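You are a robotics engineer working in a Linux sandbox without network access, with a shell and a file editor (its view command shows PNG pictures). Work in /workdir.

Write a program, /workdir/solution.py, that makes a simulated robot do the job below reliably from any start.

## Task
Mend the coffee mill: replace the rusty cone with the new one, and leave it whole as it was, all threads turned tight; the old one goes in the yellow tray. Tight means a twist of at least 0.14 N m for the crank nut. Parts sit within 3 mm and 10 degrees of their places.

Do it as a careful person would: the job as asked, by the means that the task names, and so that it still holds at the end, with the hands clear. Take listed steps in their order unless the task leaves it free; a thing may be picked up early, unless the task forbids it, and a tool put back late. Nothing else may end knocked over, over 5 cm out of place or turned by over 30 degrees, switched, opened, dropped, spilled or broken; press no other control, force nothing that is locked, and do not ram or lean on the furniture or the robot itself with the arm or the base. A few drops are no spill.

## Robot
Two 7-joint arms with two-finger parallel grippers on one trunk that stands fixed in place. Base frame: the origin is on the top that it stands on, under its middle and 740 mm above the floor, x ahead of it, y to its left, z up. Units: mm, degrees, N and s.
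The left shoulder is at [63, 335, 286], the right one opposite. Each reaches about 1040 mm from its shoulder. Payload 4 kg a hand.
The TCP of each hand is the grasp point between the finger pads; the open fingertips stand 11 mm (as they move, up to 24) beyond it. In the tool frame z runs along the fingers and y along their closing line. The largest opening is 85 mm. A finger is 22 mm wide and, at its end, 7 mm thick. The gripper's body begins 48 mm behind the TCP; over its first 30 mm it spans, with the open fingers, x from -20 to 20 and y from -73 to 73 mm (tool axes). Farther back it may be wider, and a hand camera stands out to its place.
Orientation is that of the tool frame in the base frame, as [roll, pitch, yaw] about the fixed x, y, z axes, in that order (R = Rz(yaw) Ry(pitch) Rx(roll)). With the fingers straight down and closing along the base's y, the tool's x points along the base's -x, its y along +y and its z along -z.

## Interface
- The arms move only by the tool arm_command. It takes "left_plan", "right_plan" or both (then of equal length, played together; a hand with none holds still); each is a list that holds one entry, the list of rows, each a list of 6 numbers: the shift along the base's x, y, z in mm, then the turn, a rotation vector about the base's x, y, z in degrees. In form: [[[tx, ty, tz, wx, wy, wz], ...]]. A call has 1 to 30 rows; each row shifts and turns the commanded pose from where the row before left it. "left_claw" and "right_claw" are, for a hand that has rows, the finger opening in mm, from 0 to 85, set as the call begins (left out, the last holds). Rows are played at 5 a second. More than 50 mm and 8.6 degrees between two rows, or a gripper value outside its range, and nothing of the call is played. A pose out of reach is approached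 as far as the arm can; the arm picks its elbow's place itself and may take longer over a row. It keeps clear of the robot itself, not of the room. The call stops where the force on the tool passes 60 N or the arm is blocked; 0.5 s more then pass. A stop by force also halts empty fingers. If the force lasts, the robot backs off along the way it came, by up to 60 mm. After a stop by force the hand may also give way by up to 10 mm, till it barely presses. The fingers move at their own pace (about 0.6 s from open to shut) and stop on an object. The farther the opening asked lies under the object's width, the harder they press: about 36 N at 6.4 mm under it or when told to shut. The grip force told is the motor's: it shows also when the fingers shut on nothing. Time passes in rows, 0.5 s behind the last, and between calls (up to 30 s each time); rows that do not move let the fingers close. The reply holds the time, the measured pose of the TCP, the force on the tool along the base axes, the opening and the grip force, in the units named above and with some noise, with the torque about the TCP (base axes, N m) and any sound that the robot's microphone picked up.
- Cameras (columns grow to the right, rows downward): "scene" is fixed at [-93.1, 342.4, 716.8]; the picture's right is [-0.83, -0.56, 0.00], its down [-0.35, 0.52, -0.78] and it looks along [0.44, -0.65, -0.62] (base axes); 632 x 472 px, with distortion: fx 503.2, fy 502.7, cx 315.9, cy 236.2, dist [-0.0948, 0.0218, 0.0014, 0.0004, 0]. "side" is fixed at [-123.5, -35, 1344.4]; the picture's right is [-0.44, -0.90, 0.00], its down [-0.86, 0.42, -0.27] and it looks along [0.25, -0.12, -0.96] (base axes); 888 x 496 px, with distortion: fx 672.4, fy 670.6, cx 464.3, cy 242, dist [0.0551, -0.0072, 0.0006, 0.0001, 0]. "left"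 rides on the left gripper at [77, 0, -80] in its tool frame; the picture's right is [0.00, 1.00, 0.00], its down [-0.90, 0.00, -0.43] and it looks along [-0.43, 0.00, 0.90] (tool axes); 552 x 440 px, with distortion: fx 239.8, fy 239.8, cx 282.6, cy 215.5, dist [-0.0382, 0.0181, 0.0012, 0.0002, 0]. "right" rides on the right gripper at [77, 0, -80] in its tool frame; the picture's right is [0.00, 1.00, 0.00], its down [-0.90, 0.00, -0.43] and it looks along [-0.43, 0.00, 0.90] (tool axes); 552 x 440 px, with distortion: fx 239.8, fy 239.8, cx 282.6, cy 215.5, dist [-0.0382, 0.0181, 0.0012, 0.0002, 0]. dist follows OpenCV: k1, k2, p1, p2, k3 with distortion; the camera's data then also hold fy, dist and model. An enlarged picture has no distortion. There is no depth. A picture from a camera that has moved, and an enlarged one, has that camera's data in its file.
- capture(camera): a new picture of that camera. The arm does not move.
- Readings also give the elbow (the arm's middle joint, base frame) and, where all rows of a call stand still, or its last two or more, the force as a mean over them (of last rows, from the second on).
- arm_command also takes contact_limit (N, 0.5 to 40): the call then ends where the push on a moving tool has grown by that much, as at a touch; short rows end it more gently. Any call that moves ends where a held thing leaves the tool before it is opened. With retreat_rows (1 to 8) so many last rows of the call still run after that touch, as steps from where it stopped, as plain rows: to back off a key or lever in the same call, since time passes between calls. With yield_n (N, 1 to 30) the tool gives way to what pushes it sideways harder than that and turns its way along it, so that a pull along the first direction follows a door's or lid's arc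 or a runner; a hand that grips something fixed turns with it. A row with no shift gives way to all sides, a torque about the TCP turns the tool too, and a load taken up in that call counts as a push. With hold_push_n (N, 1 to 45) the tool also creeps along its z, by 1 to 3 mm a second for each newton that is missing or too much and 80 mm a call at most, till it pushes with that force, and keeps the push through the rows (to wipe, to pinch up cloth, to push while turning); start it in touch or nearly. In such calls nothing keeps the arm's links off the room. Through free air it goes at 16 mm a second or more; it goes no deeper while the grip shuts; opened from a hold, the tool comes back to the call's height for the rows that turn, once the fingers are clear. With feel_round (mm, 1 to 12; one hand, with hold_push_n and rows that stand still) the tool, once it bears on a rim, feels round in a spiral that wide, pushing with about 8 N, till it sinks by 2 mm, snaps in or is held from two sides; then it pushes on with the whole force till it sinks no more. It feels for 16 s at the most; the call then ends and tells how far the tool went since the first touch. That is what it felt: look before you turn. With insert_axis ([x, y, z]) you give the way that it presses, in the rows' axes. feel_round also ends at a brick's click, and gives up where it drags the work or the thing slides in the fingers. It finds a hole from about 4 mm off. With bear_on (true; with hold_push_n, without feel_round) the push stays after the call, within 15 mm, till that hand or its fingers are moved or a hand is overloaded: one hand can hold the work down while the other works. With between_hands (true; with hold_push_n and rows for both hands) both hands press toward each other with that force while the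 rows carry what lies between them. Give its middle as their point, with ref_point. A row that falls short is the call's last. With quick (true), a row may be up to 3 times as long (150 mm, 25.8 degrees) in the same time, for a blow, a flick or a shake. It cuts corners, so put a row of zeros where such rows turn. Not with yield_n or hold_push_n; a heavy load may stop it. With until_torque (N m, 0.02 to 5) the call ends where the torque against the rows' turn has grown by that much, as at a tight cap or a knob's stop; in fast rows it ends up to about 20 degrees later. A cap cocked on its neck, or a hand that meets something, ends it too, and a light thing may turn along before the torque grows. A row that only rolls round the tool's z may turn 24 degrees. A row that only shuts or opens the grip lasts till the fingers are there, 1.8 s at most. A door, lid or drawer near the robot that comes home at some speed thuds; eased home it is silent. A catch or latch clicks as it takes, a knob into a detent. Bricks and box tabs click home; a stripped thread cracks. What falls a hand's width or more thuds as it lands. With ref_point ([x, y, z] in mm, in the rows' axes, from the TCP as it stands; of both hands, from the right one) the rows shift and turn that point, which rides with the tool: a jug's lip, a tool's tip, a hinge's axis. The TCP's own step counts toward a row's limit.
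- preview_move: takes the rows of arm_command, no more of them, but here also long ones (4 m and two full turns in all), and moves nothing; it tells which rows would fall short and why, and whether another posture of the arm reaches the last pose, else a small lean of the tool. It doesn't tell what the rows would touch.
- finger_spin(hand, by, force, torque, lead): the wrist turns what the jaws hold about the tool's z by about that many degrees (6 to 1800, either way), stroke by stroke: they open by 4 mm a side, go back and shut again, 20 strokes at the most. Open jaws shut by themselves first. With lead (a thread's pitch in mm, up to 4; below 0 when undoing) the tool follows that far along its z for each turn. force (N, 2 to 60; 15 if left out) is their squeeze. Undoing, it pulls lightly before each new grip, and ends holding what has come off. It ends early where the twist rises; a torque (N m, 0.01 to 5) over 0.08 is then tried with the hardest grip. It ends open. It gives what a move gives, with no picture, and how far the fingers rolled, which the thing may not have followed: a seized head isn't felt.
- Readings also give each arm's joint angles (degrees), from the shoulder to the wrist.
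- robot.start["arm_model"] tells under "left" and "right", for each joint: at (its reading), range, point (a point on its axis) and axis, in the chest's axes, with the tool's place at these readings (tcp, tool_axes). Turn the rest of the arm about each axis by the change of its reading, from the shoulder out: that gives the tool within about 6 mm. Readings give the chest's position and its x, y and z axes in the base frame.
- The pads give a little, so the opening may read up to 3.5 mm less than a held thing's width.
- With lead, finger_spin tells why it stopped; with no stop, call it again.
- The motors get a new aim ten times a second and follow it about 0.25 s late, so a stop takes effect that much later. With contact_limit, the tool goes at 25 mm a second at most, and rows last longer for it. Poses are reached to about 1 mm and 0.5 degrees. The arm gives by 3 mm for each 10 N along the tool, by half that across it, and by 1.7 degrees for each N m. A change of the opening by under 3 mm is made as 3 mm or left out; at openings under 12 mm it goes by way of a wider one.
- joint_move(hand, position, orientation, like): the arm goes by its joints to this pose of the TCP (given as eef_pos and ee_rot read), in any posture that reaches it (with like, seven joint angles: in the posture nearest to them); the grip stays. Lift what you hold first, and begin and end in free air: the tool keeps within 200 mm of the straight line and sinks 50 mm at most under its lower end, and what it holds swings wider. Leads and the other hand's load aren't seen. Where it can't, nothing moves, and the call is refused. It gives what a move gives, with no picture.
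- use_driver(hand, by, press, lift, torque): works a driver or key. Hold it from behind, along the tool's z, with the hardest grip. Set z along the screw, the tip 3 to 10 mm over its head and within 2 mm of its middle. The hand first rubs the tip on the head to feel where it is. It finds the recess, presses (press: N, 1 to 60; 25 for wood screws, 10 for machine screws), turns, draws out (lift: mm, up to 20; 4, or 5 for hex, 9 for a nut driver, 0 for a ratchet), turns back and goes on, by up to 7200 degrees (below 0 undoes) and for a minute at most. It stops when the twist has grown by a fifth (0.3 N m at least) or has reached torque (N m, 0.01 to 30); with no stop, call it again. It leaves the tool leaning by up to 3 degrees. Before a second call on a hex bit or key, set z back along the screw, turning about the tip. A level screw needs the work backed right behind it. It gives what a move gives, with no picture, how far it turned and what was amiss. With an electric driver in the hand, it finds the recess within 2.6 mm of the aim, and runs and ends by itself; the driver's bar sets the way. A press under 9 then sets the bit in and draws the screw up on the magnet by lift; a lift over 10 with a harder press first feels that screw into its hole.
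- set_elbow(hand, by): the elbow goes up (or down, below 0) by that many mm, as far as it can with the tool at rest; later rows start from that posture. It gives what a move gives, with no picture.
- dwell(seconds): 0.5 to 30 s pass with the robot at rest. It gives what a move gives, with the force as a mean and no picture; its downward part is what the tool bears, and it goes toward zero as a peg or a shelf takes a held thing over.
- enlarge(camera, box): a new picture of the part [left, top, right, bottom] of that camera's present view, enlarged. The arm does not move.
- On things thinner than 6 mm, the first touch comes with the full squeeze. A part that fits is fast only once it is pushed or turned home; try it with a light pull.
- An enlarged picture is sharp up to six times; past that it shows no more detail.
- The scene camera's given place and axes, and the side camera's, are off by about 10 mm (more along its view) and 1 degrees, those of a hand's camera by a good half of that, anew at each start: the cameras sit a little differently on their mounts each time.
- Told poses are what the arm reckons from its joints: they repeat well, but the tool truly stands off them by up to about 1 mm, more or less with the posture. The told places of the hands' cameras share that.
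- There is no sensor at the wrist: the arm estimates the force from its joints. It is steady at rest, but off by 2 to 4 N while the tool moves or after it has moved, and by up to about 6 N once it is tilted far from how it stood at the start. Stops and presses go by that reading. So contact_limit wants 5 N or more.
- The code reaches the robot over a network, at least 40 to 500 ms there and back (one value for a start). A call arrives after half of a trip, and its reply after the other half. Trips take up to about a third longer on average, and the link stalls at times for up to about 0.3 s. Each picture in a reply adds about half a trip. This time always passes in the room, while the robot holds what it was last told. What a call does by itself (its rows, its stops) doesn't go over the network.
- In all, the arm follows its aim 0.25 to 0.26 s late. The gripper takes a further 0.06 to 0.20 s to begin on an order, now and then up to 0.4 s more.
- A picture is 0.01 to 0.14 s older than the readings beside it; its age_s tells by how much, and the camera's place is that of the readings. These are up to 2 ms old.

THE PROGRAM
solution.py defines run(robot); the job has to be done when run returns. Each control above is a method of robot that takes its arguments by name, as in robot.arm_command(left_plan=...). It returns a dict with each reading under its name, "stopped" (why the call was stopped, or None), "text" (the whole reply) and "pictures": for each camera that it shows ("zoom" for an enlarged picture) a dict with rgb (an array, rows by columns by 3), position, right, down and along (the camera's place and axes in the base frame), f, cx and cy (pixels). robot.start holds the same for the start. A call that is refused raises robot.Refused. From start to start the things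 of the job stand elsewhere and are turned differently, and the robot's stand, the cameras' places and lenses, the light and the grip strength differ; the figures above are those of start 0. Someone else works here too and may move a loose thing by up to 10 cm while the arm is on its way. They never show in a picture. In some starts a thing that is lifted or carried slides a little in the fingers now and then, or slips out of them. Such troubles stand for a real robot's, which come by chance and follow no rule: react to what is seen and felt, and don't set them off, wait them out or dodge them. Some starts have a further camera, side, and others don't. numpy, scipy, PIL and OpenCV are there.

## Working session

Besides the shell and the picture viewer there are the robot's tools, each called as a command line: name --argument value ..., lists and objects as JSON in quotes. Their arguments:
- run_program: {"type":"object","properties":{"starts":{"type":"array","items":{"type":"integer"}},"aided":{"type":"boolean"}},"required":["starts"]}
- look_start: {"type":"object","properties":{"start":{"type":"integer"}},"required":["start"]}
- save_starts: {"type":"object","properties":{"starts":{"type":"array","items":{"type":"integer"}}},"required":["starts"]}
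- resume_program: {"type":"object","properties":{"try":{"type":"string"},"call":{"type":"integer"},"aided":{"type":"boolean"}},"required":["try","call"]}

Start 0 reads:
time: 0.0
left_eef_pos: [541.3, -49.1, 290.1]
left_ee_rot: [-179.9, 0.0, -180.0]
left_wrist_force: [0.0, 0.0, 0.0]
left_moment: [0.0, 0.0, 0.0]
left_grip_width: 85.1
left_gripper_force: 0.0
left_joint angles: [31.3, 46.7, -20.6, 41.1, 14.8, 93.9, 135.2]
left_elbow: [322.9, 176.9, 576.0]
right_eef_pos: [422.1, -622.7, 327.3]
right_ee_rot: [180.0, 0.0, 180.0]
right_wrist_force: [0.0, 0.0, 0.0]
right_moment: [0.0, 0.0, 0.0]
right_grip_width: 85.1
right_gripper_force: 0.0
right_joint angles: [-24.4, 21.9, 22.5, 76.6, -8.3, 83.2, -133.5]
right_elbow: [203.0, -401.1, 674.9]
chest position: [0.1, 0.0, 285.9]
chest axes: [[1.0, 0.0, 0.0], [0.0, 1.0, 0.0], [0.0, 0.0, 1.0]]
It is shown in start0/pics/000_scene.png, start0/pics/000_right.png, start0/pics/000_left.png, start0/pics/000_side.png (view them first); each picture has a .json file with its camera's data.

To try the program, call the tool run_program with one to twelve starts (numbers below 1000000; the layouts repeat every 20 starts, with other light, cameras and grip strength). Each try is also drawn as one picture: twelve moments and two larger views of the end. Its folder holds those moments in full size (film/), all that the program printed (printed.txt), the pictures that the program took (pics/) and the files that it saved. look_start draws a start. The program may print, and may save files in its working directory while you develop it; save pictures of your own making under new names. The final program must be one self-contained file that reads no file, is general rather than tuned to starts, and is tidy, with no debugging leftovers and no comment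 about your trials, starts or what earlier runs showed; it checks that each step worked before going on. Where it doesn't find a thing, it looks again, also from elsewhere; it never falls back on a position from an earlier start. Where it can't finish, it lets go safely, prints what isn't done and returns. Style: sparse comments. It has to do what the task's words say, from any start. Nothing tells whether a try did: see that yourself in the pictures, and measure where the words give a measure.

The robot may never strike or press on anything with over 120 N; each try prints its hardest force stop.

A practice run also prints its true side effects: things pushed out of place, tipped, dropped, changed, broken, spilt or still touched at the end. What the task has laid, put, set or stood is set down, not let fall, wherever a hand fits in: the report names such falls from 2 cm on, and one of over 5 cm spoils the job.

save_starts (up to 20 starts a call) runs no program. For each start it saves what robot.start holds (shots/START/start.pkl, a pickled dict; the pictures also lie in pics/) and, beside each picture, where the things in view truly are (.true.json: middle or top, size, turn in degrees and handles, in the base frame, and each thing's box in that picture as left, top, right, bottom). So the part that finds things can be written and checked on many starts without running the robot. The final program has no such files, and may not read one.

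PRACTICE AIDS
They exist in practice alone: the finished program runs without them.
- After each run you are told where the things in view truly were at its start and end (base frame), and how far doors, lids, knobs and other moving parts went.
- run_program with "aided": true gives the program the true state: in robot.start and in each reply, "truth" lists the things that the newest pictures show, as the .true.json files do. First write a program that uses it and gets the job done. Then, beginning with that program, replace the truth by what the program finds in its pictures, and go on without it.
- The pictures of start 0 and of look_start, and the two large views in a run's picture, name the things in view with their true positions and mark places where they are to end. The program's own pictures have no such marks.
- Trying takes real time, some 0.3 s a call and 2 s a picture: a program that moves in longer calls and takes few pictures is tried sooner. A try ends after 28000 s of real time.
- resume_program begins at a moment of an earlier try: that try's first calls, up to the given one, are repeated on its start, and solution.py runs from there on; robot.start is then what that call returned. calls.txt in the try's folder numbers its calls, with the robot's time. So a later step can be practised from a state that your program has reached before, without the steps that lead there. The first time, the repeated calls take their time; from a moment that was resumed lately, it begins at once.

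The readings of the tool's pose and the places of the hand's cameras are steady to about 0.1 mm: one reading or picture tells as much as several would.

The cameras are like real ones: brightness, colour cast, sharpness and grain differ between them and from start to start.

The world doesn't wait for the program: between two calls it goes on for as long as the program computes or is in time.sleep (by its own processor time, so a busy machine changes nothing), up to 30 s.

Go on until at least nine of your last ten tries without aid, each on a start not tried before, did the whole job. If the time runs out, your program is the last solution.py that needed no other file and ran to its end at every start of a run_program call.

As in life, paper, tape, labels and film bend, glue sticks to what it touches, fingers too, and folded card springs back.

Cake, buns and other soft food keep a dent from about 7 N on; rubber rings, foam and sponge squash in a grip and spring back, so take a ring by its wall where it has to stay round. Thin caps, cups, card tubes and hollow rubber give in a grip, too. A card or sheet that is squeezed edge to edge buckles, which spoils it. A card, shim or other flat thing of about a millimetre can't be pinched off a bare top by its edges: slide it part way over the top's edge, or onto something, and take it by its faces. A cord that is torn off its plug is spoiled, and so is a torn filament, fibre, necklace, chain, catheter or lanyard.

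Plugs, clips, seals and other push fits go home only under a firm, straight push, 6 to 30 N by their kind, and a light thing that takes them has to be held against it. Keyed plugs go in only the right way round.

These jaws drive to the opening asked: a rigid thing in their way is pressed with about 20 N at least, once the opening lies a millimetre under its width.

```bash
cd /workdir; ls -laR . | head -50; cat start0/pics/*.json; nproc; free -g; python3 -V; pip list 2>/dev/null
```

```text
.:
total 16
drwxr-xr-x  4 agent agent 4096 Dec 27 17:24 .
drwxr-xr-x 22 root  root  4096 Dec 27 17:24 ..
drwxr-xr-x  2 agent agent 4096 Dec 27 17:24 pics
drwxr-xr-x  3 agent agent 4096 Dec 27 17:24 start0

./pics:
total 8
drwxr-xr-x 2 agent agent 4096 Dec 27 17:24 .
drwxr-xr-x 4 agent agent 4096 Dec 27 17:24 ..

./start0:
total 12
drwxr-xr-x 3 agent agent 4096 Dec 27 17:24 .
drwxr-xr-x 4 agent agent 4096 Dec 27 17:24 ..
drwxr-xr-x 2 agent agent 4096 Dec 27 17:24 pics

./start0/pics:
total 1684
drwxr-xr-x 2 agent agent   4096 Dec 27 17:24 .
drwxr-xr-x 3 agent agent   4096 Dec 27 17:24 ..
-rw-r--r-- 1 agent agent    272 Jan  1  1970 000_left.json
-rw-r--r-- 1 agent agent 346450 Jan  1  1970 000_left.png
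-rw-r--r-- 1 agent agent    268 Jan  1  1970 000_right.json
-rw-r--r-- 1 agent agent 317010 Jan  1  1970 000_right.png
-rw-r--r-- 1 agent agent    273 Jan  1  1970 000_scene.json
-rw-r--r-- 1 agent agent 360442 Jan  1  1970 000_scene.png
-rw-r--r-- 1 agent agent    276 Jan  1  1970 000_side.json
-rw-r--r-- 1 agent agent 670513 Jan  1  1970 000_side.png
{"position": [464.6, -49.7, 369.3], "right": [0.0007, 1.0, -0.0012], "down": [0.9026, -0.0001, 0.4306], "along": [0.4306, -0.0013, -0.9026], "f": 239.8, "cx": 282.6, "cy": 215.5, "fy": 239.8, "dist": [-0.0382, 0.0181, 0.0012, 0.0002, 0], "model": "radial", "age_s": 0.038}{"position": [345.1, -623.0, 408.3], "right": [0.0006, 1.0, 0.0005], "down": [0.903, -0.0008, 0.4296], "along": [0.4296, 0.0003, -0.903], "f": 239.8, "cx": 282.6, "cy": 215.5, "fy": 239.8, "dist": [-0.0382, 0.0181, 0.0012, 0.0002, 0], "model": "radial", "age_s": 0.02}{"position": [-93.1, 342.4, 716.8], "right": [-0.8301, -0.5576, 0.0], "down": [-0.3482, 0.5183, -0.7811], "along": [0.4356, -0.6484, -0.6244], "f": 503.2, "cx": 315.9, "cy": 236.2, "fy": 502.7, "dist": [-0.0948, 0.0218, 0.0014, 0.0004, 0], "model": "radial", "age_s": 0.06}{"position": [-123.5, -35.0, 1344.4], "right": [-0.4407, -0.8976, 0.0], "down": [-0.8635, 0.4239, -0.2732], "along": [0.2453, -0.1204, -0.9619], "f": 672.4, "cx": 464.3, "cy": 242.0, "fy": 670.6, "dist": [0.0551, -0.0072, 0.0006, 0.0001, 0], "model": "radial", "age_s": 0.072}2
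               total        used        free      shared  buff/cache   available
Mem:               3           0           3           0           0           3
Swap:              0           0           0
Python 3.13.15
```

View /workdir/start0/pics/000_scene.png

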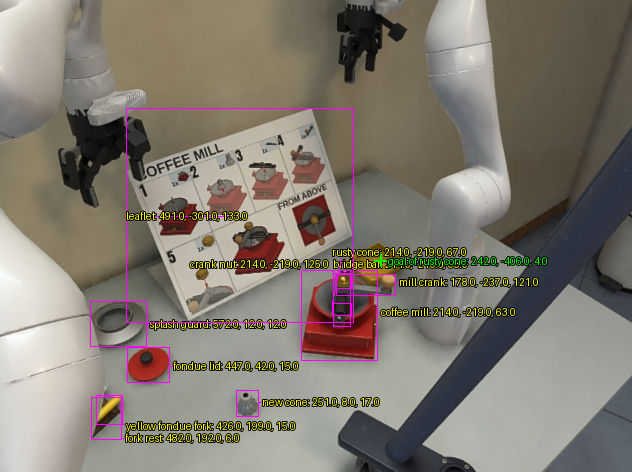

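View /workdir/start0/pics/000_side.png

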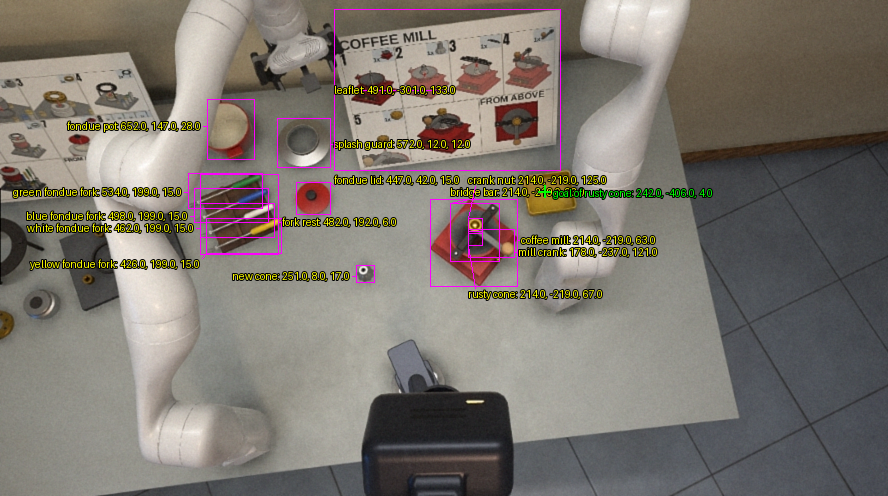

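View /workdir/start0/pics/000_left.png

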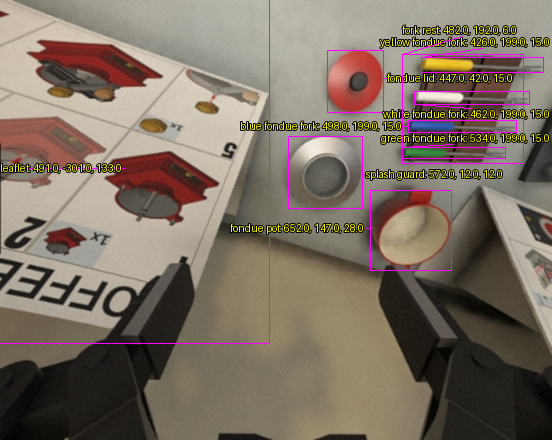

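View /workdir/start0/pics/000_right.png

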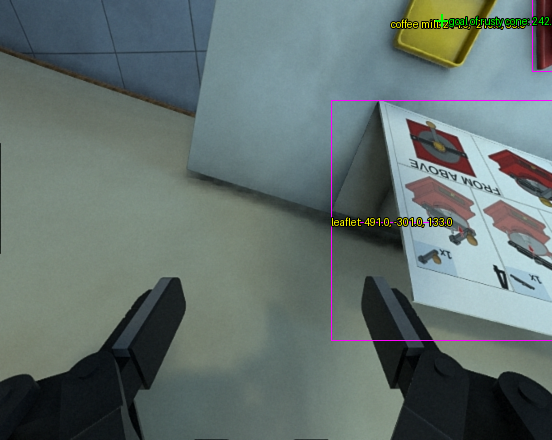

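save_starts --starts '[0,1,2,3,4,5,6,7,8,9,10,11,12,13,14,15,16,17,18,19]'

```text
shots/0: start.pkl, pics/000_scene.true.json, pics/000_right.true.json, pics/000_left.true.json, pics/000_side.true.json
shots/1: start.pkl, pics/000_scene.true.json, pics/000_right.true.json, pics/000_left.true.json, pics/000_side.true.json
shots/2: start.pkl, pics/000_scene.true.json, pics/000_right.true.json, pics/000_left.true.json, pics/000_side.true.json
shots/3: start.pkl, pics/000_scene.true.json, pics/000_right.true.json, pics/000_left.true.json, pics/000_side.true.json
shots/4: start.pkl, pics/000_scene.true.json, pics/000_right.true.json, pics/000_left.true.json, pics/000_side.true.json
shots/5: start.pkl, pics/000_scene.true.json, pics/000_right.true.json, pics/000_left.true.json, pics/000_side.true.json
shots/6: start.pkl, pics/000_scene.true.json, pics/000_right.true.json, pics/000_left.true.json, pics/000_side.true.json
shots/7: start.pkl, pics/000_scene.true.json, pics/000_right.true.json, pics/000_left.true.json, pics/000_side.true.json
shots/8: start.pkl, pics/000_scene.true.json, pics/000_right.true.json, pics/000_left.true.json, pics/000_side.true.json
shots/9: start.pkl, pics/000_scene.true.json, pics/000_right.true.json, pics/000_left.true.json, pics/000_side.true.json
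shots/10: start.pkl, pics/000_scene.true.json, pics/000_right.true.json, pics/000_left.true.json, pics/000_side.true.json
shots/11: start.pkl, pics/000_scene.true.json, pics/000_right.true.json, pics/000_left.true.json, pics/000_side.true.json
shots/12: start.pkl, pics/000_scene.true.json, pics/000_right.true.json, pics/000_left.true.json, pics/000_side.true.json
shots/13: start.pkl, pics/000_scene.true.json, pics/000_right.true.json, pics/000_left.true.json, pics/000_side.true.json
shots/14: start.pkl, pics/000_scene.true.json, pics/000_right.true.json, pics/000_left.true.json, pics/000_side.true.json
shots/15: start.pkl, pics/000_scene.true.json, pics/000_right.true.json, pics/000_left.true.json, pics/000_side.true.json
shots/16: start.pkl, pics/000_scene.true.json, pics/000_right.true.json, pics/000_left.true.json, pics/000_side.true.json
shots/17: start.pkl, pics/000_scene.true.json, pics/000_right.true.json, pics/000_left.true.json, pics/000_side.true.json
shots/18: start.pkl, pics/000_scene.true.json, pics/000_right.true.json, pics/000_left.true.json, pics/000_side.true.json
shots/19: start.pkl, pics/000_scene.true.json, pics/000_right.true.json, pics/000_left.true.json, pics/000_side.true.json
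```

```bash
cd /workdir; ls -R shots | head -40; cat shots/0/pics/*scene.true.json; python3 -c "
import numpy, scipy, cv2, PIL; print(numpy.__version__, scipy.__version__, cv2.__version__, PIL.__version__)
import matplotlib"
```

```text
shots:
0
1
10
11
12
13
14
15
16
17
18
19
2
3
4
5
6
7
8
9

shots/0:
pics
start.pkl

shots/0/pics:
000_left.json
000_left.png
000_left.true.json
000_right.json
000_right.png
000_right.true.json
000_scene.json
000_scene.png
000_scene.true.json
000_side.json
000_side.png
000_side.true.json

{"time_s": 0.0, "things": [{"name": "coffee mill", "centre": [214.0, -219.0, 63.0], "size": [134.0, 130.0, 125.0], "yaw": -64.0, "tilt": 0, "foot_top_z": [0.0, 125.0], "box": [301, 270, 377, 360]}, {"name": "new cone", "centre": [251.0, 8.0, 17.0], "size": [34.0, 34.0, 33.0], "yaw": 30.0, "tilt": 0, "foot_top_z": [0.0, 33.0], "box": [236, 390, 258, 416]}, {"name": "bridge bar", "centre": [214.0, -219.0, 93.0], "size": [134.0, 18.0, 18.0], "yaw": -63.0, "tilt": 0, "foot_top_z": [84.0, 102.0], "box": [333, 270, 350, 326]}, {"name": "mill crank", "centre": [178.0, -237.0, 121.0], "size": [97.0, 25.0, 40.0], "yaw": -153.0, "tilt": 1, "foot_top_z": [100.0, 142.0], "box": [336, 274, 395, 295]}, {"name": "crank nut", "centre": [214.0, -219.0, 125.0], "size": [27.0, 27.0, 20.0], "yaw": -64.0, "tilt": 0, "foot_top_z": [114.0, 135.0], "box": [335, 273, 351, 288]}, {"name": "rusty cone", "centre": [214.0, -219.0, 67.0], "size": [34.0, 34.0, 33.0], "yaw": -64.0, "tilt": 0, "foot_top_z": [50.0, 83.0], "box": [332, 303, 351, 315]}, {"name": "scrap", "top": [242.0, -406.0, 4.0], "size": [94.0, 79.0], "yaw": -107.0}, {"name": "splash guard", "centre": [572.0, 12.0, 12.0], "size": [112.0, 112.0, 24.0], "yaw": -90.0, "tilt": 0, "foot_top_z": [0.0, 24.0], "box": [90, 301,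 146, 346]}, {"name": "fondue lid", "centre": [447.0, 42.0, 15.0], "size": [72.0, 72.0, 29.0], "yaw": -90.0, "tilt": 0, "foot_top_z": [0.0, 29.0], "box": [127, 347, 169, 382]}, {"name": "leaflet", "centre": [491.0, -301.0, 133.0], "size": [420.0, 193.0, 265.0], "yaw": -107.0, "tilt": 0, "foot_top_z": [0.0, 265.0], "box": [126, 108, 353, 322]}, {"name": "green fondue fork", "centre": [534.0, 199.0, 15.0], "size": [12.0, 12.0, 157.0], "yaw": 0.0, "tilt": 87, "foot_top_z": [2.0, 27.0]}, {"name": "fondue pot", "centre": [652.0, 147.0, 28.0], "size": [106.0, 140.0, 56.0], "yaw": -90.0, "tilt": 0, "foot_top_z": [0.0, 56.0]}, {"name": "blue fondue fork", "centre": [498.0, 199.0, 15.0], "size": [12.0, 12.0, 157.0], "yaw": 0.0, "tilt": 87, "foot_top_z": [2.0, 27.0]}, {"name": "white fondue fork", "centre": [462.0, 199.0, 15.0], "size": [12.0, 12.0, 157.0], "yaw": 0.0, "tilt": 87, "foot_top_z": [2.0, 27.0]}, {"name": "yellow fondue fork", "centre": [426.0, 199.0, 15.0], "size": [12.0, 12.0, 157.0], "yaw": 0.0, "tilt": 87, "foot_top_z": [2.0, 27.0], "box": [96, 395, 122, 424]}, {"name": "fork rest", "centre": [482.0, 192.0, 6.0], "size": [120.0, 135.0, 12.0], "yaw": -90.0, "tilt": 0, "foot_top_z": [0.0, 12.0], "box": [91, 397, 121, 439]}]}2.3.5 1.16.1 4.12.0 12.3.0Traceback (most recent call last):
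  File "<string>", line 3, in <module>
    import matplotlib
ModuleNotFoundError: No module named 'matplotlib'
```

```bash
cd /workdir; cat > /tmp/a.py <<'E'
import pickle, json, glob, numpy as np
s=pickle.load(open('shots/0/start.pkl','rb'))
for k,v in s.items():
    if k=='pictures':
        for c,p in v.items(): print(c,{a:(b if a!='rgb' else b.shape) for a,b in p.items()})
    else: print(k,v)
for i in range(20):
    T={}
    for f in glob.glob(f'shots/{i}/pics/*.true.json'):
        for t in json.load(open(f))['things']: T[t['name']]=t
    s=pickle.load(open(f'shots/{i}/start.pkl','rb'))
    print('---',i,list(s['pictures']), s['left_eef_pos'], s['right_eef_pos'], s['left_ee_rot'], s['right_ee_rot'], s['chest position'])
    for n in ['coffee mill','new cone','bridge bar','mill crank','crank nut','rusty cone','scrap','leaflet']:
        t=T.get(n)
        if t: print('   ',n,t.get('centre',t.get('top')),t['size'],t['yaw'],t.get('foot_top_z'))
    print('    others',[(n,[int(x) for x in t.get('centre',t.get('top'))[:2]]) for n,t in T.items() if n not in ['coffee mill','new cone','bridge bar','mill crank','crank nut','rusty cone','scrap','leaflet']])
E
python3 /tmp/a.py
```

```text
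stopped None
text time: 0.0
left_eef_pos: [541.3, -49.1, 290.1]
left_ee_rot: [-179.9, 0.0, -180.0]
left_wrist_force: [0.0, 0.0, 0.0]
left_moment: [0.0, 0.0, 0.0]
left_grip_width: 85.1
left_gripper_force: 0.0
left_joint angles: [31.3, 46.7, -20.6, 41.1, 14.8, 93.9, 135.2]
left_elbow: [322.9, 176.9, 576.0]
right_eef_pos: [422.1, -622.7, 327.3]
right_ee_rot: [180.0, 0.0, 180.0]
right_wrist_force: [0.0, 0.0, 0.0]
right_moment: [0.0, 0.0, 0.0]
right_grip_width: 85.1
right_gripper_force: 0.0
right_joint angles: [-24.4, 21.9, 22.5, 76.6, -8.3, 83.2, -133.5]
right_elbow: [203.0, -401.1, 674.9]
chest position: [0.1, 0.0, 285.9]
chest axes: [[1.0, 0.0, 0.0], [0.0, 1.0, 0.0], [0.0, 0.0, 1.0]]
time 0.0
left_eef_pos [541.3, -49.1, 290.1]
left_ee_rot [-179.9, 0.0, -180.0]
left_wrist_force [0.0, 0.0, 0.0]
left_moment [0.0, 0.0, 0.0]
left_grip_width 85.1
left_gripper_force 0.0
left_joint angles [31.3, 46.7, -20.6, 41.1, 14.8, 93.9, 135.2]
left_elbow [322.9, 176.9, 576.0]
right_eef_pos [422.1, -622.7, 327.3]
right_ee_rot [180.0, 0.0, 180.0]
right_wrist_force [0.0, 0.0, 0.0]
right_moment [0.0, 0.0, 0.0]
right_grip_width 85.1
right_gripper_force 0.0
right_joint angles [-24.4, 21.9, 22.5, 76.6, -8.3, 83.2, -133.5]
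right_elbow [203.0, -401.1, 674.9]
chest position [0.1, 0.0, 285.9]
chest axes [[1.0, 0.0, 0.0], [0.0, 1.0, 0.0], [0.0, 0.0, 1.0]]
scene {'position': array([-93.1, 342.4, 716.8]), 'right': array([-0.8301, -0.5576,  0.    ]), 'down': array([-0.3482,  0.5183, -0.7811]), 'along': array([ 0.4356, -0.6484, -0.6244]), 'f': 503.2, 'cx': 315.9, 'cy': 236.2, 'fy': 502.7, 'dist': array([-0.0948,  0.0218,  0.0014,  0.0004,  0.    ]), 'model': 'radial', 'age_s': 0.06, 'rgb': (472, 632, 3)}
right {'position': array([ 345.1, -623. ,  408.3]), 'right': array([6.e-04, 1.e+00, 5.e-04]), 'down': array([ 9.030e-01, -8.000e-04,  4.296e-01]), 'along': array([ 4.296e-01,  3.000e-04, -9.030e-01]), 'f': 239.8, 'cx': 282.6, 'cy': 215.5, 'fy': 239.8, 'dist': array([-0.0382,  0.0181,  0.0012,  0.0002,  0.    ]), 'model': 'radial', 'age_s': 0.02, 'rgb': (440, 552, 3)}
left {'position': array([464.6, -49.7, 369.3]), 'right': array([ 7.0e-04,  1.0e+00, -1.2e-03]), 'down': array([ 9.026e-01, -1.000e-04,  4.306e-01]), 'along': array([ 0.4306, -0.0013, -0.9026]), 'f': 239.8, 'cx': 282.6, 'cy': 215.5, 'fy': 239.8, 'dist': array([-0.0382,  0.0181,  0.0012,  0.0002,  0.    ]), 'model': 'radial', 'age_s': 0.038, 'rgb': (440, 552, 3)}
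side {'position': array([-123.5,  -35. , 1344.4]), 'right': array([-0.4407, -0.8976,  0.    ]), 'down': array([-0.8635,  0.4239, -0.2732]), 'along': array([ 0.2453, -0.1204, -0.9619]), 'f': 672.4, 'cx': 464.3, 'cy': 242.0, 'fy': 670.6, 'dist': array([ 0.0551, -0.0072,  0.0006,  0.0001,  0.    ]), 'model': 'radial', 'age_s': 0.072, 'rgb': (496, 888, 3)}
arm_model {'left': {'at': [31.35, 46.67, -20.6, 41.12, 14.84, 93.91, 135.22], 'range': [[-175.0, 175.0], [-126.0, 126.0], [-175.0, 175.0], [2.0, 145.0], [-175.0, 175.0], [-117.0, 117.0], [-175.0, 175.0]], 'point': [[60.0, 330.0, -128.3], [62.8, 334.6, 0.0], [196.8, 260.4, 144.4], [323.1, 176.5, 290.4], [466.3, 25.8, 306.5], [541.2, -48.7, 313.8], [541.2, -49.0, 146.3]], 'axis': [[0.0, 0.0, -1.0], [0.5202, 0.854, 0.0], [0.6212, -0.3784, 0.6862], [0.6931, 0.6739, -0.2559], [0.7084, -0.7024, 0.0692], [0.7041, 0.7101, -0.0003], [0.0005, -0.001, -1.0]], 'slides': [False, False, False, False, False, False, False], 'tcp': [541.3, -49.1, 4.3], 'tool_axes': [[-1.0, -0.0004, -0.0005], [-0.0004, 1.0, -0.001], [0.0005, -0.001, -1.0]]}, 'right': {'at': [-24.42, 21.91, 22.53, 76.55, -8.27, 83.19, -133.51], 'range': [[-175.0, 175.0], [-126.0, 126.0], [-175.0, 175.0], [2.0, 145.0], [-175.0, 175.0], [-117.0, 117.0], [-175.0, 175.0]], 'point': [[60.0, -330.0, -128.3], [57.8, -334.9, 0.0], [126.6, -373.1, 195.2], [202.6, -401.2, 389.5], [349.6, -546.7, 363.7], [422.2, -622.9, 351.0], [422.2, -622.6, 183.6]], 'axis': [[0.0, 0.0, 1.0], [0.4134, 0.9106, 0.0], [-0.3397, 0.1542, -0.9278], [0.7055, 0.6942, -0.1429], [-0.684, 0.7197, 0.1194], [0.7249, 0.6889, -0.0001], [0.0006, -0.0005, 1.0]], 'slides': [False, False, False, False, False, False, False], 'tcp': [422.1, -622.6, 41.5], 'tool_axes': [[-1.0, -0.0005, 0.0006], [-0.0005, 1.0, 0.0005], [-0.0006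, 0.0005, -1.0]]}}
--- 0 ['scene', 'right', 'left', 'side'] [541.3, -49.1, 290.1] [422.1, -622.7, 327.3] [-179.9, 0.0, -180.0] [180.0, 0.0, 180.0] [0.1, 0.0, 285.9]
    coffee mill [214.0, -219.0, 63.0] [134.0, 130.0, 125.0] -64.0 [0.0, 125.0]
    new cone [251.0, 8.0, 17.0] [34.0, 34.0, 33.0] 30.0 [0.0, 33.0]
    bridge bar [214.0, -219.0, 93.0] [134.0, 18.0, 18.0] -63.0 [84.0, 102.0]
    mill crank [178.0, -237.0, 121.0] [97.0, 25.0, 40.0] -153.0 [100.0, 142.0]
    crank nut [214.0, -219.0, 125.0] [27.0, 27.0, 20.0] -64.0 [114.0, 135.0]
    rusty cone [214.0, -219.0, 67.0] [34.0, 34.0, 33.0] -64.0 [50.0, 83.0]
    scrap [242.0, -406.0, 4.0] [94.0, 79.0] -107.0 None
    leaflet [491.0, -301.0, 133.0] [420.0, 193.0, 265.0] -107.0 [0.0, 265.0]
    others [('splash guard', [572, 12]), ('fondue lid', [447, 42]), ('green fondue fork', [534, 199]), ('fondue pot', [652, 147]), ('blue fondue fork', [498, 199]), ('white fondue fork', [462, 199]), ('yellow fondue fork', [426, 199]), ('fork rest', [482, 192])]
--- 1 ['scene', 'right', 'left', 'side'] [415.5, 199.0, 350.3] [362.9, -98.3, 412.1] [-179.9, 0.1, -179.9] [-180.0, 0.0, -180.0] [0.0, -0.1, 285.8]
    coffee mill [187.0, 28.0, 63.0] [134.0, 130.0, 125.0] -80.0 [0.0, 125.0]
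    new cone [265.0, 142.0, 17.0] [34.0, 34.0, 33.0] -106.0 [0.0, 33.0]
    bridge bar [187.0, 28.0, 93.0] [134.0, 18.0, 18.0] -80.0 [84.0, 102.0]
    mill crank [147.0, 21.0, 121.0] [97.0, 25.0, 40.0] -170.0 [100.0, 142.0]
    crank nut [187.0, 28.0, 125.0] [27.0, 27.0, 20.0] -80.0 [114.0, 135.0]
    rusty cone [187.0, 28.0, 67.0] [34.0, 34.0, 33.0] -80.0 [50.0, 83.0]
    scrap [264.0, -216.0, 4.0] [94.0, 79.0] -125.0 None
    leaflet [494.0, -172.0, 133.0] [420.0, 193.0, 265.0] -99.0 [0.0, 265.0]
    others [('fondue lid', [497, 242]), ('yellow fondue fork', [476, 399]), ('white fondue fork', [512, 399]), ('blue fondue fork', [548, 399]), ('splash guard', [622, 212]), ('green fondue fork', [584, 399]), ('fork rest', [532, 392]), ('yellow tray', [264, -216])]
--- 2 ['scene', 'right', 'left', 'side'] [453.8, 73.6, 341.6] [325.9, -324.1, 414.0] [-180.0, 0.0, -180.0] [-180.0, 0.0, -180.0] [0.0, -0.0, 285.9]
    coffee mill [133.0, -117.0, 63.0] [134.0, 130.0, 125.0] -89.0 [0.0, 125.0]
    new cone [38.0, 156.0, 17.0] [34.0, 34.0, 33.0] -170.0 [0.0, 33.0]
    bridge bar [133.0, -117.0, 93.0] [134.0, 18.0, 18.0] -89.0 [84.0, 102.0]
    mill crank [93.0, -118.0, 121.0] [97.0, 25.0, 40.0] -179.0 [100.0, 142.0]
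    crank nut [133.0, -117.0, 125.0] [27.0, 27.0, 20.0] -89.0 [114.0, 135.0]
    rusty cone [133.0, -117.0, 67.0] [34.0, 34.0, 33.0] -89.0 [50.0, 83.0]
    scrap [297.0, -26.0, 4.0] [94.0, 79.0] -56.0 None
    leaflet [473.0, 154.0, 133.0] [420.0, 193.0, 265.0] -63.0 [0.0, 265.0]
    others [('yellow tray', [297, -26])]
--- 3 ['scene', 'right', 'left', 'side'] [348.2, 142.0, 379.8] [423.5, -179.5, 316.9] [180.0, 0.0, -180.0] [180.0, 0.0, 179.9] [-0.2, -0.1, 285.9]
    coffee mill [263.0, 25.0, 63.0] [134.0, 130.0, 125.0] -63.0 [0.0, 125.0]
    new cone [111.0, 118.0, 17.0] [34.0, 34.0, 33.0] -72.0 [0.0, 33.0]
    bridge bar [263.0, 25.0, 93.0] [134.0, 18.0, 18.0] -63.0 [84.0, 102.0]
    mill crank [227.0, 7.0, 121.0] [97.0, 25.0, 40.0] -153.0 [100.0, 142.0]
    crank nut [263.0, 25.0, 125.0] [27.0, 27.0, 20.0] -63.0 [114.0, 135.0]
    rusty cone [263.0, 25.0, 67.0] [34.0, 34.0, 33.0] -63.0 [50.0, 83.0]
    scrap [438.0, -78.0, 4.0] [94.0, 79.0] -41.0 None
    leaflet [534.0, 143.0, 133.0] [420.0, 193.0, 265.0] -65.0 [0.0, 265.0]
    others [('yellow tray', [438, -78])]
--- 4 ['scene', 'right', 'left', 'side'] [456.9, -47.2, 403.4] [422.9, -539.7, 340.5] [-179.9, 0.0, 179.9] [-179.9, 0.0, -180.0] [-0.2, 0.1, 285.9]
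    coffee mill [195.0, -64.0, 63.0] [134.0, 130.0, 125.0] -100.0 [0.0, 125.0]
    new cone [319.0, -182.0, 17.0] [34.0, 34.0, 33.0] 114.0 [0.0, 33.0]
    bridge bar [195.0, -64.0, 93.0] [134.0, 18.0, 18.0] -100.0 [84.0, 102.0]
    mill crank [155.0, -57.0, 121.0] [97.0, 25.0, 40.0] 171.0 [100.0, 142.0]
    crank nut [195.0, -64.0, 125.0] [27.0, 27.0, 20.0] -100.0 [114.0, 135.0]
    rusty cone [195.0, -64.0, 67.0] [34.0, 34.0, 33.0] -100.0 [50.0, 83.0]
    scrap [229.0, -207.0, 4.0] [94.0, 79.0] -89.0 None
    leaflet [526.0, -197.0, 133.0] [420.0, 193.0, 265.0] -110.0 [0.0, 265.0]
    others [('fondue lid', [497, 142])]
--- 5 ['scene', 'right', 'left', 'side'] [443.1, 122.1, 341.8] [393.2, -238.4, 388.4] [180.0, 0.0, 180.0] [180.0, 0.1, -180.0] [-0.2, -0.1, 285.8]
    coffee mill [181.0, -24.0, 63.0] [134.0, 130.0, 125.0] -87.0 [0.0, 125.0]
    new cone [304.0, 174.0, 17.0] [34.0, 34.0, 33.0] 15.0 [0.0, 33.0]
    bridge bar [181.0, -24.0, 93.0] [134.0, 18.0, 18.0] -87.0 [84.0, 102.0]
    mill crank [141.0, -26.0, 121.0] [97.0, 25.0, 40.0] -177.0 [100.0, 142.0]
    crank nut [181.0, -24.0, 125.0] [27.0, 27.0, 20.0] -87.0 [114.0, 135.0]
    rusty cone [181.0, -24.0, 67.0] [34.0, 34.0, 33.0] -87.0 [50.0, 83.0]
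    scrap [203.0, -238.0, 4.0] [94.0, 79.0] -117.0 None
    leaflet [465.0, -158.0, 133.0] [420.0, 193.0, 265.0] -105.0 [0.0, 265.0]
    others [('fondue lid', [447, 192]), ('splash guard', [572, 162]), ('yellow fondue fork', [426, 349]), ('white fondue fork', [462, 349]), ('blue fondue fork', [498, 349]), ('green fondue fork', [534, 349]), ('fork rest', [482, 342]), ('fondue pot', [652, 297])]
--- 6 ['scene', 'right', 'left', 'side'] [541.8, -31.4, 289.2] [436.3, -483.9, 417.8] [-180.0, -0.1, -179.9] [-180.0, 0.1, -180.0] [0.0, -0.0, 285.7]
    coffee mill [158.0, -118.0, 63.0] [134.0, 130.0, 125.0] -122.0 [0.0, 125.0]
    new cone [289.0, -61.0, 17.0] [34.0, 34.0, 33.0] 124.0 [0.0, 33.0]
    bridge bar [158.0, -118.0, 93.0] [134.0, 18.0, 18.0] -122.0 [84.0, 102.0]
    mill crank [124.0, -97.0, 121.0] [97.0, 25.0, 40.0] 149.0 [100.0, 142.0]
    crank nut [158.0, -118.0, 125.0] [27.0, 27.0, 20.0] -122.0 [114.0, 135.0]
    rusty cone [158.0, -118.0, 67.0] [34.0, 34.0, 33.0] -122.0 [50.0, 83.0]
    scrap [218.0, -373.0, 4.0] [94.0, 79.0] -103.0 None
    leaflet [487.0, -315.0, 133.0] [420.0, 193.0, 265.0] -107.0 [0.0, 265.0]
    others [('splash guard', [572, 12]), ('fondue lid', [447, 42]), ('green fondue fork', [534, 199]), ('fondue pot', [652, 147]), ('blue fondue fork', [498, 199]), ('white fondue fork', [462, 199]), ('yellow fondue fork', [426, 199]), ('fork rest', [482, 192])]
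--- 7 ['scene', 'right', 'left', 'side'] [358.0, 514.6, 383.0] [376.0, -1.3, 354.5] [-179.9, 0.1, 179.9] [-180.0, 0.0, 180.0] [0.0, -0.1, 285.9]
    coffee mill [182.0, 110.0, 63.0] [134.0, 130.0, 125.0] -10.0 [0.0, 125.0]
    new cone [42.0, 216.0, 17.0] [34.0, 34.0, 33.0] 123.0 [0.0, 33.0]
    bridge bar [182.0, 110.0, 93.0] [134.0, 18.0, 18.0] -10.0 [84.0, 102.0]
    mill crank [175.0, 70.0, 121.0] [97.0, 25.0, 40.0] -100.0 [100.0, 142.0]
    crank nut [182.0, 110.0, 125.0] [27.0, 27.0, 20.0] -10.0 [114.0, 135.0]
    rusty cone [182.0, 110.0, 67.0] [34.0, 34.0, 33.0] -10.0 [50.0, 83.0]
    scrap [355.0, -19.0, 4.0] [94.0, 79.0] -46.0 None
    leaflet [438.0, 238.0, 133.0] [420.0, 193.0, 265.0] -60.0 [0.0, 265.0]
    others [('yellow tray', [355, -19]), ('splash guard', [290, 519]), ('fondue pot', [251, 671]), ('fondue lid', [180, 452]), ('green fondue fork', [131, 625]), ('blue fondue fork', [106, 599]), ('white fondue fork', [80, 574])]
--- 8 ['scene', 'right', 'left', 'side'] [543.2, 2.5, 328.2] [362.0, -456.1, 331.1] [180.0, 0.0, -180.0] [180.0, 0.1, 180.0] [-0.1, 0.0, 285.9]
    coffee mill [158.0, -54.0, 63.0] [134.0, 130.0, 125.0] -105.0 [0.0, 125.0]
    new cone [290.0, 0.0, 17.0] [34.0, 34.0, 33.0] -104.0 [0.0, 33.0]
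    bridge bar [158.0, -54.0, 93.0] [134.0, 18.0, 18.0] -105.0 [84.0, 102.0]
    mill crank [119.0, -44.0, 121.0] [97.0, 25.0, 40.0] 166.0 [100.0, 142.0]
    crank nut [158.0, -54.0, 125.0] [27.0, 27.0, 20.0] -105.0 [114.0, 135.0]
    rusty cone [158.0, -54.0, 67.0] [34.0, 34.0, 33.0] -105.0 [50.0, 83.0]
    scrap [309.0, -286.0, 4.0] [94.0, 79.0] -92.0 None
    leaflet [543.0, -193.0, 133.0] [420.0, 193.0, 265.0] -105.0 [0.0, 265.0]
    others [('splash guard', [622, 112]), ('fondue lid', [497, 142]), ('yellow tray', [309, -286]), ('blue fondue fork', [548, 299]), ('white fondue fork', [512, 299]), ('green fondue fork', [584, 299]), ('yellow fondue fork', [476, 299]), ('fondue pot', [702, 247])]
--- 9 ['scene', 'right', 'left', 'side'] [458.7, 29.3, 413.5] [318.9, -199.7, 404.8] [-180.0, -0.1, -180.0] [180.0, -0.1, -180.0] [0.0, -0.0, 285.8]
    coffee mill [169.0, -51.0, 63.0] [134.0, 130.0, 125.0] -113.0 [0.0, 125.0]
    new cone [489.0, 55.0, 17.0] [34.0, 34.0, 33.0] -119.0 [0.0, 33.0]
    bridge bar [169.0, -51.0, 93.0] [134.0, 18.0, 18.0] -113.0 [84.0, 102.0]
    mill crank [132.0, -35.0, 121.0] [97.0, 25.0, 40.0] 157.0 [100.0, 142.0]
    crank nut [169.0, -51.0, 125.0] [27.0, 27.0, 20.0] -113.0 [114.0, 135.0]
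    rusty cone [169.0, -51.0, 67.0] [34.0, 34.0, 33.0] -113.0 [50.0, 83.0]
    scrap [210.0, -226.0, 4.0] [94.0, 79.0] -98.0 None
    leaflet [508.0, -226.0, 133.0] [420.0, 193.0, 265.0] -105.0 [0.0, 265.0]
    others [('yellow tray', [210, -226]), ('fondue lid', [497, 192])]
--- 10 ['scene', 'right', 'left', 'side'] [369.2, 72.8, 368.5] [306.2, -218.4, 408.7] [180.0, 0.0, -180.0] [-180.0, 0.0, 180.0] [-0.1, 0.2, 285.7]
    coffee mill [191.0, -62.0, 63.0] [134.0, 130.0, 125.0] -101.0 [0.0, 125.0]
    new cone [271.0, 176.0, 17.0] [34.0, 34.0, 33.0] -89.0 [0.0, 33.0]
    bridge bar [191.0, -62.0, 93.0] [134.0, 18.0, 18.0] -101.0 [84.0, 102.0]
    mill crank [152.0, -55.0, 121.0] [97.0, 25.0, 40.0] 170.0 [100.0, 142.0]
    crank nut [191.0, -62.0, 125.0] [27.0, 27.0, 20.0] -101.0 [114.0, 135.0]
    rusty cone [191.0, -62.0, 67.0] [34.0, 34.0, 33.0] -101.0 [50.0, 83.0]
    scrap [193.0, -234.0, 4.0] [94.0, 79.0] -108.0 None
    leaflet [457.0, -178.0, 133.0] [420.0, 193.0, 265.0] -105.0 [0.0, 265.0]
    others [('fondue lid', [447, 192]), ('yellow tray', [193, -234]), ('splash guard', [572, 162]), ('yellow fondue fork', [426, 349]), ('white fondue fork', [462, 349]), ('blue fondue fork', [498, 349])]
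--- 11 ['scene', 'right', 'left', 'side'] [370.7, -63.4, 419.8] [396.8, -535.2, 403.6] [179.9, 0.0, -180.0] [-180.0, 0.0, 180.0] [-0.2, -0.2, 285.8]
    coffee mill [202.0, -183.0, 63.0] [134.0, 130.0, 125.0] -129.0 [0.0, 125.0]
    new cone [267.0, -12.0, 17.0] [34.0, 34.0, 33.0] 114.0 [0.0, 33.0]
    bridge bar [202.0, -183.0, 93.0] [134.0, 18.0, 18.0] -129.0 [84.0, 102.0]
    mill crank [170.0, -158.0, 121.0] [97.0, 25.0, 40.0] 141.0 [100.0, 142.0]
    crank nut [202.0, -183.0, 125.0] [27.0, 27.0, 20.0] -129.0 [114.0, 135.0]
    rusty cone [202.0, -183.0, 67.0] [34.0, 34.0, 33.0] -129.0 [50.0, 83.0]
    scrap [195.0, -398.0, 4.0] [94.0, 79.0] -112.0 None
    leaflet [487.0, -319.0, 133.0] [420.0, 193.0, 265.0] -108.0 [0.0, 265.0]
    others [('fondue lid', [447, 42])]
--- 12 ['scene', 'right', 'left', 'side'] [387.9, 246.1, 368.0] [374.5, -38.2, 351.3] [-180.0, 0.0, 179.9] [180.0, 0.0, 180.0] [-0.0, 0.1, 285.8]
    coffee mill [180.0, 47.0, 63.0] [134.0, 130.0, 125.0] -118.0 [0.0, 125.0]
    new cone [307.0, 212.0, 17.0] [34.0, 34.0, 33.0] 58.0 [0.0, 33.0]
    bridge bar [180.0, 47.0, 93.0] [134.0, 18.0, 18.0] -118.0 [84.0, 102.0]
    mill crank [145.0, 66.0, 121.0] [97.0, 25.0, 40.0] 152.0 [100.0, 142.0]
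    crank nut [180.0, 47.0, 125.0] [27.0, 27.0, 20.0] -118.0 [114.0, 135.0]
    rusty cone [180.0, 47.0, 67.0] [34.0, 34.0, 33.0] -118.0 [50.0, 83.0]
    scrap [193.0, -123.0, 4.0] [94.0, 79.0] -61.0 None
    leaflet [443.0, -107.0, 133.0] [420.0, 193.0, 265.0] -107.0 [0.0, 265.0]
    others [('fondue lid', [397, 242]), ('yellow fondue fork', [376, 399]), ('white fondue fork', [412, 399]), ('blue fondue fork', [448, 399]), ('splash guard', [522, 212]), ('green fondue fork', [484, 399]), ('fork rest', [432, 392]), ('yellow tray', [193, -123])]
--- 13 ['scene', 'right', 'left', 'side'] [402.3, 222.7, 322.1] [362.9, -97.3, 375.2] [180.0, 0.1, 180.0] [-180.0, -0.1, -179.9] [-0.1, 0.1, 285.6]
    coffee mill [204.0, 135.0, 63.0] [134.0, 130.0, 125.0] -33.0 [0.0, 125.0]
    new cone [217.0, -4.0, 17.0] [34.0, 34.0, 33.0] -96.0 [0.0, 33.0]
    bridge bar [204.0, 135.0, 93.0] [134.0, 18.0, 18.0] -33.0 [84.0, 102.0]
    mill crank [183.0, 101.0, 121.0] [97.0, 25.0, 40.0] -123.0 [100.0, 142.0]
    crank nut [204.0, 135.0, 125.0] [27.0, 27.0, 20.0] -33.0 [114.0, 135.0]
    rusty cone [204.0, 135.0, 67.0] [34.0, 34.0, 33.0] -33.0 [50.0, 83.0]
    scrap [222.0, -157.0, 4.0] [94.0, 79.0] -95.0 None
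    leaflet [472.0, -55.0, 133.0] [420.0, 193.0, 265.0] -106.0 [0.0, 265.0]
    others [('fondue lid', [447, 292]), ('splash guard', [572, 262]), ('yellow fondue fork', [426, 449]), ('white fondue fork', [462, 449]), ('blue fondue fork', [498, 449]), ('green fondue fork', [534, 449]), ('fork rest', [482, 442]), ('yellow tray', [222, -157])]
--- 14 ['scene', 'right', 'left', 'side'] [456.5, 295.1, 330.5] [368.0, -76.6, 342.8] [180.0, 0.0, 180.0] [180.0, 0.0, -179.9] [0.0, -0.0, 285.8]
    coffee mill [189.0, 81.0, 63.0] [134.0, 130.0, 125.0] -131.0 [0.0, 125.0]
    new cone [405.0, 122.0, 17.0] [34.0, 34.0, 33.0] 176.0 [0.0, 33.0]
    bridge bar [189.0, 81.0, 93.0] [134.0, 18.0, 18.0] -131.0 [84.0, 102.0]
    mill crank [158.0, 107.0, 121.0] [97.0, 25.0, 40.0] 139.0 [100.0, 142.0]
    crank nut [189.0, 81.0, 125.0] [27.0, 27.0, 20.0] -131.0 [114.0, 135.0]
    rusty cone [189.0, 81.0, 67.0] [34.0, 34.0, 33.0] -131.0 [50.0, 83.0]
    scrap [209.0, -147.0, 4.0] [94.0, 79.0] 95.0 None
    leaflet [478.0, -171.0, 133.0] [420.0, 193.0, 265.0] -104.0 [0.0, 265.0]
    others [('white fondue fork', [462, 349]), ('yellow fondue fork', [426, 349]), ('blue fondue fork', [498, 349]), ('green fondue fork', [534, 349]), ('fork rest', [482, 342]), ('fondue lid', [447, 192]), ('splash guard', [572, 162]), ('fondue pot', [652, 297])]
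--- 15 ['scene', 'right', 'left', 'side'] [358.2, 115.5, 393.7] [407.8, -212.9, 359.2] [-179.9, 0.1, 180.0] [-180.0, 0.1, -179.9] [0.1, -0.1, 285.7]
    coffee mill [213.0, -10.0, 63.0] [134.0, 130.0, 125.0] -45.0 [0.0, 125.0]
    new cone [322.0, 158.0, 17.0] [34.0, 34.0, 33.0] 131.0 [0.0, 33.0]
    bridge bar [213.0, -10.0, 93.0] [134.0, 18.0, 18.0] -45.0 [84.0, 102.0]
    mill crank [185.0, -38.0, 121.0] [97.0, 25.0, 40.0] -135.0 [100.0, 142.0]
    crank nut [213.0, -10.0, 125.0] [27.0, 27.0, 20.0] -45.0 [114.0, 135.0]
    rusty cone [213.0, -10.0, 67.0] [34.0, 34.0, 33.0] -45.0 [50.0, 83.0]
    scrap [242.0, -205.0, 4.0] [94.0, 79.0] -119.0 None
    leaflet [530.0, -159.0, 133.0] [420.0, 193.0, 265.0] -108.0 [0.0, 265.0]
    others [('yellow tray', [242, -205]), ('fondue lid', [497, 242])]
--- 16 ['scene', 'right', 'left', 'side'] [458.6, 292.0, 331.9] [440.5, -132.2, 332.6] [180.0, 0.0, 180.0] [180.0, 0.0, 180.0] [0.0, 0.0, 285.7]
    coffee mill [229.0, 3.0, 63.0] [134.0, 130.0, 125.0] -56.0 [0.0, 125.0]
    new cone [176.0, 190.0, 17.0] [34.0, 34.0, 33.0] 8.0 [0.0, 33.0]
    bridge bar [229.0, 3.0, 93.0] [134.0, 18.0, 18.0] -56.0 [84.0, 102.0]
    mill crank [196.0, -19.0, 121.0] [97.0, 25.0, 40.0] -146.0 [100.0, 142.0]
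    crank nut [229.0, 3.0, 125.0] [27.0, 27.0, 20.0] -56.0 [114.0, 135.0]
    rusty cone [229.0, 3.0, 67.0] [34.0, 34.0, 33.0] -56.0 [50.0, 83.0]
    scrap [380.0, -82.0, 4.0] [94.0, 79.0] -82.0 None
    leaflet [507.0, 159.0, 133.0] [420.0, 193.0, 265.0] -57.0 [0.0, 265.0]
    others [('yellow tray', [380, -82]), ('splash guard', [360, 448]), ('fondue lid', [251, 381])]
--- 17 ['scene', 'right', 'left', 'side'] [407.7, 211.4, 345.2] [350.6, -135.7, 374.1] [180.0, 0.0, 180.0] [-180.0, 0.0, 180.0] [-0.2, -0.0, 285.8]
    coffee mill [260.0, 17.0, 63.0] [134.0, 130.0, 125.0] 22.0 [0.0, 125.0]
    new cone [209.0, 183.0, 17.0] [34.0, 34.0, 33.0] 51.0 [0.0, 33.0]
    bridge bar [260.0, 17.0, 93.0] [134.0, 18.0, 18.0] 22.0 [84.0, 102.0]
    mill crank [275.0, -20.0, 121.0] [97.0, 25.0, 40.0] -67.0 [100.0, 142.0]
    crank nut [260.0, 17.0, 125.0] [27.0, 27.0, 20.0] 22.0 [114.0, 135.0]
    rusty cone [260.0, 17.0, 67.0] [34.0, 34.0, 33.0] 22.0 [50.0, 83.0]
    scrap [406.0, -62.0, 4.0] [94.0, 79.0] -45.0 None
    leaflet [556.0, 121.0, 133.0] [420.0, 193.0, 265.0] -63.0 [0.0, 265.0]
    others [('yellow tray', [406, -62]), ('fondue lid', [251, 381]), ('splash guard', [360, 448])]
--- 18 ['scene', 'right', 'left', 'side'] [326.5, 187.0, 413.3] [433.1, -155.0, 340.6] [180.0, 0.0, 179.9] [-180.0, 0.0, 180.0] [0.0, 0.1, 285.9]
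    coffee mill [217.0, 109.0, 63.0] [134.0, 130.0, 125.0] -34.0 [0.0, 125.0]
    new cone [322.0, 11.0, 17.0] [34.0, 34.0, 33.0] 99.0 [0.0, 33.0]
    bridge bar [217.0, 109.0, 93.0] [134.0, 18.0, 18.0] -34.0 [84.0, 102.0]
    mill crank [195.0, 75.0, 121.0] [97.0, 25.0, 40.0] -124.0 [100.0, 142.0]
    crank nut [217.0, 109.0, 125.0] [27.0, 27.0, 20.0] -34.0 [114.0, 135.0]
    rusty cone [217.0, 109.0, 67.0] [34.0, 34.0, 33.0] -34.0 [50.0, 83.0]
    scrap [371.0, -118.0, 4.0] [94.0, 79.0] -47.0 None
    leaflet [523.0, 175.0, 133.0] [420.0, 193.0, 265.0] -64.0 [0.0, 265.0]
    others [('yellow tray', [371, -118])]
--- 19 ['scene', 'right', 'left', 'side'] [441.3, 128.6, 314.4] [451.9, -300.7, 335.2] [-179.9, 0.0, 180.0] [179.8, -0.2, 179.9] [-0.2, -0.2, 285.8]
    coffee mill [216.0, -29.0, 63.0] [134.0, 130.0, 125.0] -101.0 [0.0, 125.0]
    new cone [324.0, 170.0, 17.0] [34.0, 34.0, 33.0] -120.0 [0.0, 33.0]
    bridge bar [217.0, -29.0, 93.0] [134.0, 18.0, 18.0] -101.0 [84.0, 102.0]
    mill crank [177.0, -22.0, 121.0] [97.0, 25.0, 40.0] 169.0 [100.0, 142.0]
    crank nut [216.0, -29.0, 125.0] [27.0, 27.0, 20.0] -101.0 [114.0, 135.0]
    rusty cone [217.0, -29.0, 67.0] [34.0, 34.0, 33.0] -101.0 [50.0, 83.0]
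    scrap [264.0, -215.0, 4.0] [94.0, 79.0] -86.0 None
    leaflet [523.0, -126.0, 133.0] [420.0, 193.0, 265.0] -102.0 [0.0, 265.0]
    others [('fondue lid', [497, 242]), ('splash guard', [622, 212]), ('yellow fondue fork', [476, 399]), ('white fondue fork', [512, 399]), ('yellow tray', [264, -215]), ('blue fondue fork', [548, 399]), ('green fondue fork', [584, 399]), ('fork rest', [532, 392])]
```

```bash
cd /workdir; mkdir -p view; cat > /tmp/m.py <<'E'
import cv2, numpy as np
for cam,sz in (('scene',(474,354)),('side',(474,265))):
    ims=[cv2.resize(cv2.imread(f'shots/{i}/pics/000_{cam}.png'),sz,interpolation=cv2.INTER_AREA) for i in range(20)]
    for i,im in enumerate(ims): cv2.putText(im,str(i),(5,25),0,0.9,(0,0,255),2)
    cv2.imwrite(f'view/all_{cam}.png',np.vstack([np.hstack(ims[r*4:r*4+4]) for r in range(5)]))
E
python3 /tmp/m.py
cat > solution.py <<'E'
import numpy as np
def run(robot):
    import json
    print(json.dumps(robot.start.get('truth'))[:6000])
    r=robot.enlarge(camera='scene',box=[126,108,353,322])
    print(r['text'])
    print({k:(v if k!='rgb' else v.shape) for k,v in r['pictures']['zoom'].items()})
    r=robot.enlarge(camera='scene',box=[290,250,410,370])
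    r=robot.enlarge(camera='side',box=[334,8,562,170])
    r=robot.enlarge(camera='side',box=[420,180,540,300])
    r=robot.enlarge(camera='scene',box=[215,375,285,435])
    r=robot.enlarge(camera='scene',box=[135,230,250,322])
    r=robot.enlarge(camera='scene',box=[220,190,345,290])
    r=robot.enlarge(camera='scene',box=[135,150,250,250])
    r=robot.enlarge(camera='scene',box=[225,115,335,215])
E
```

```text
(no output)
```

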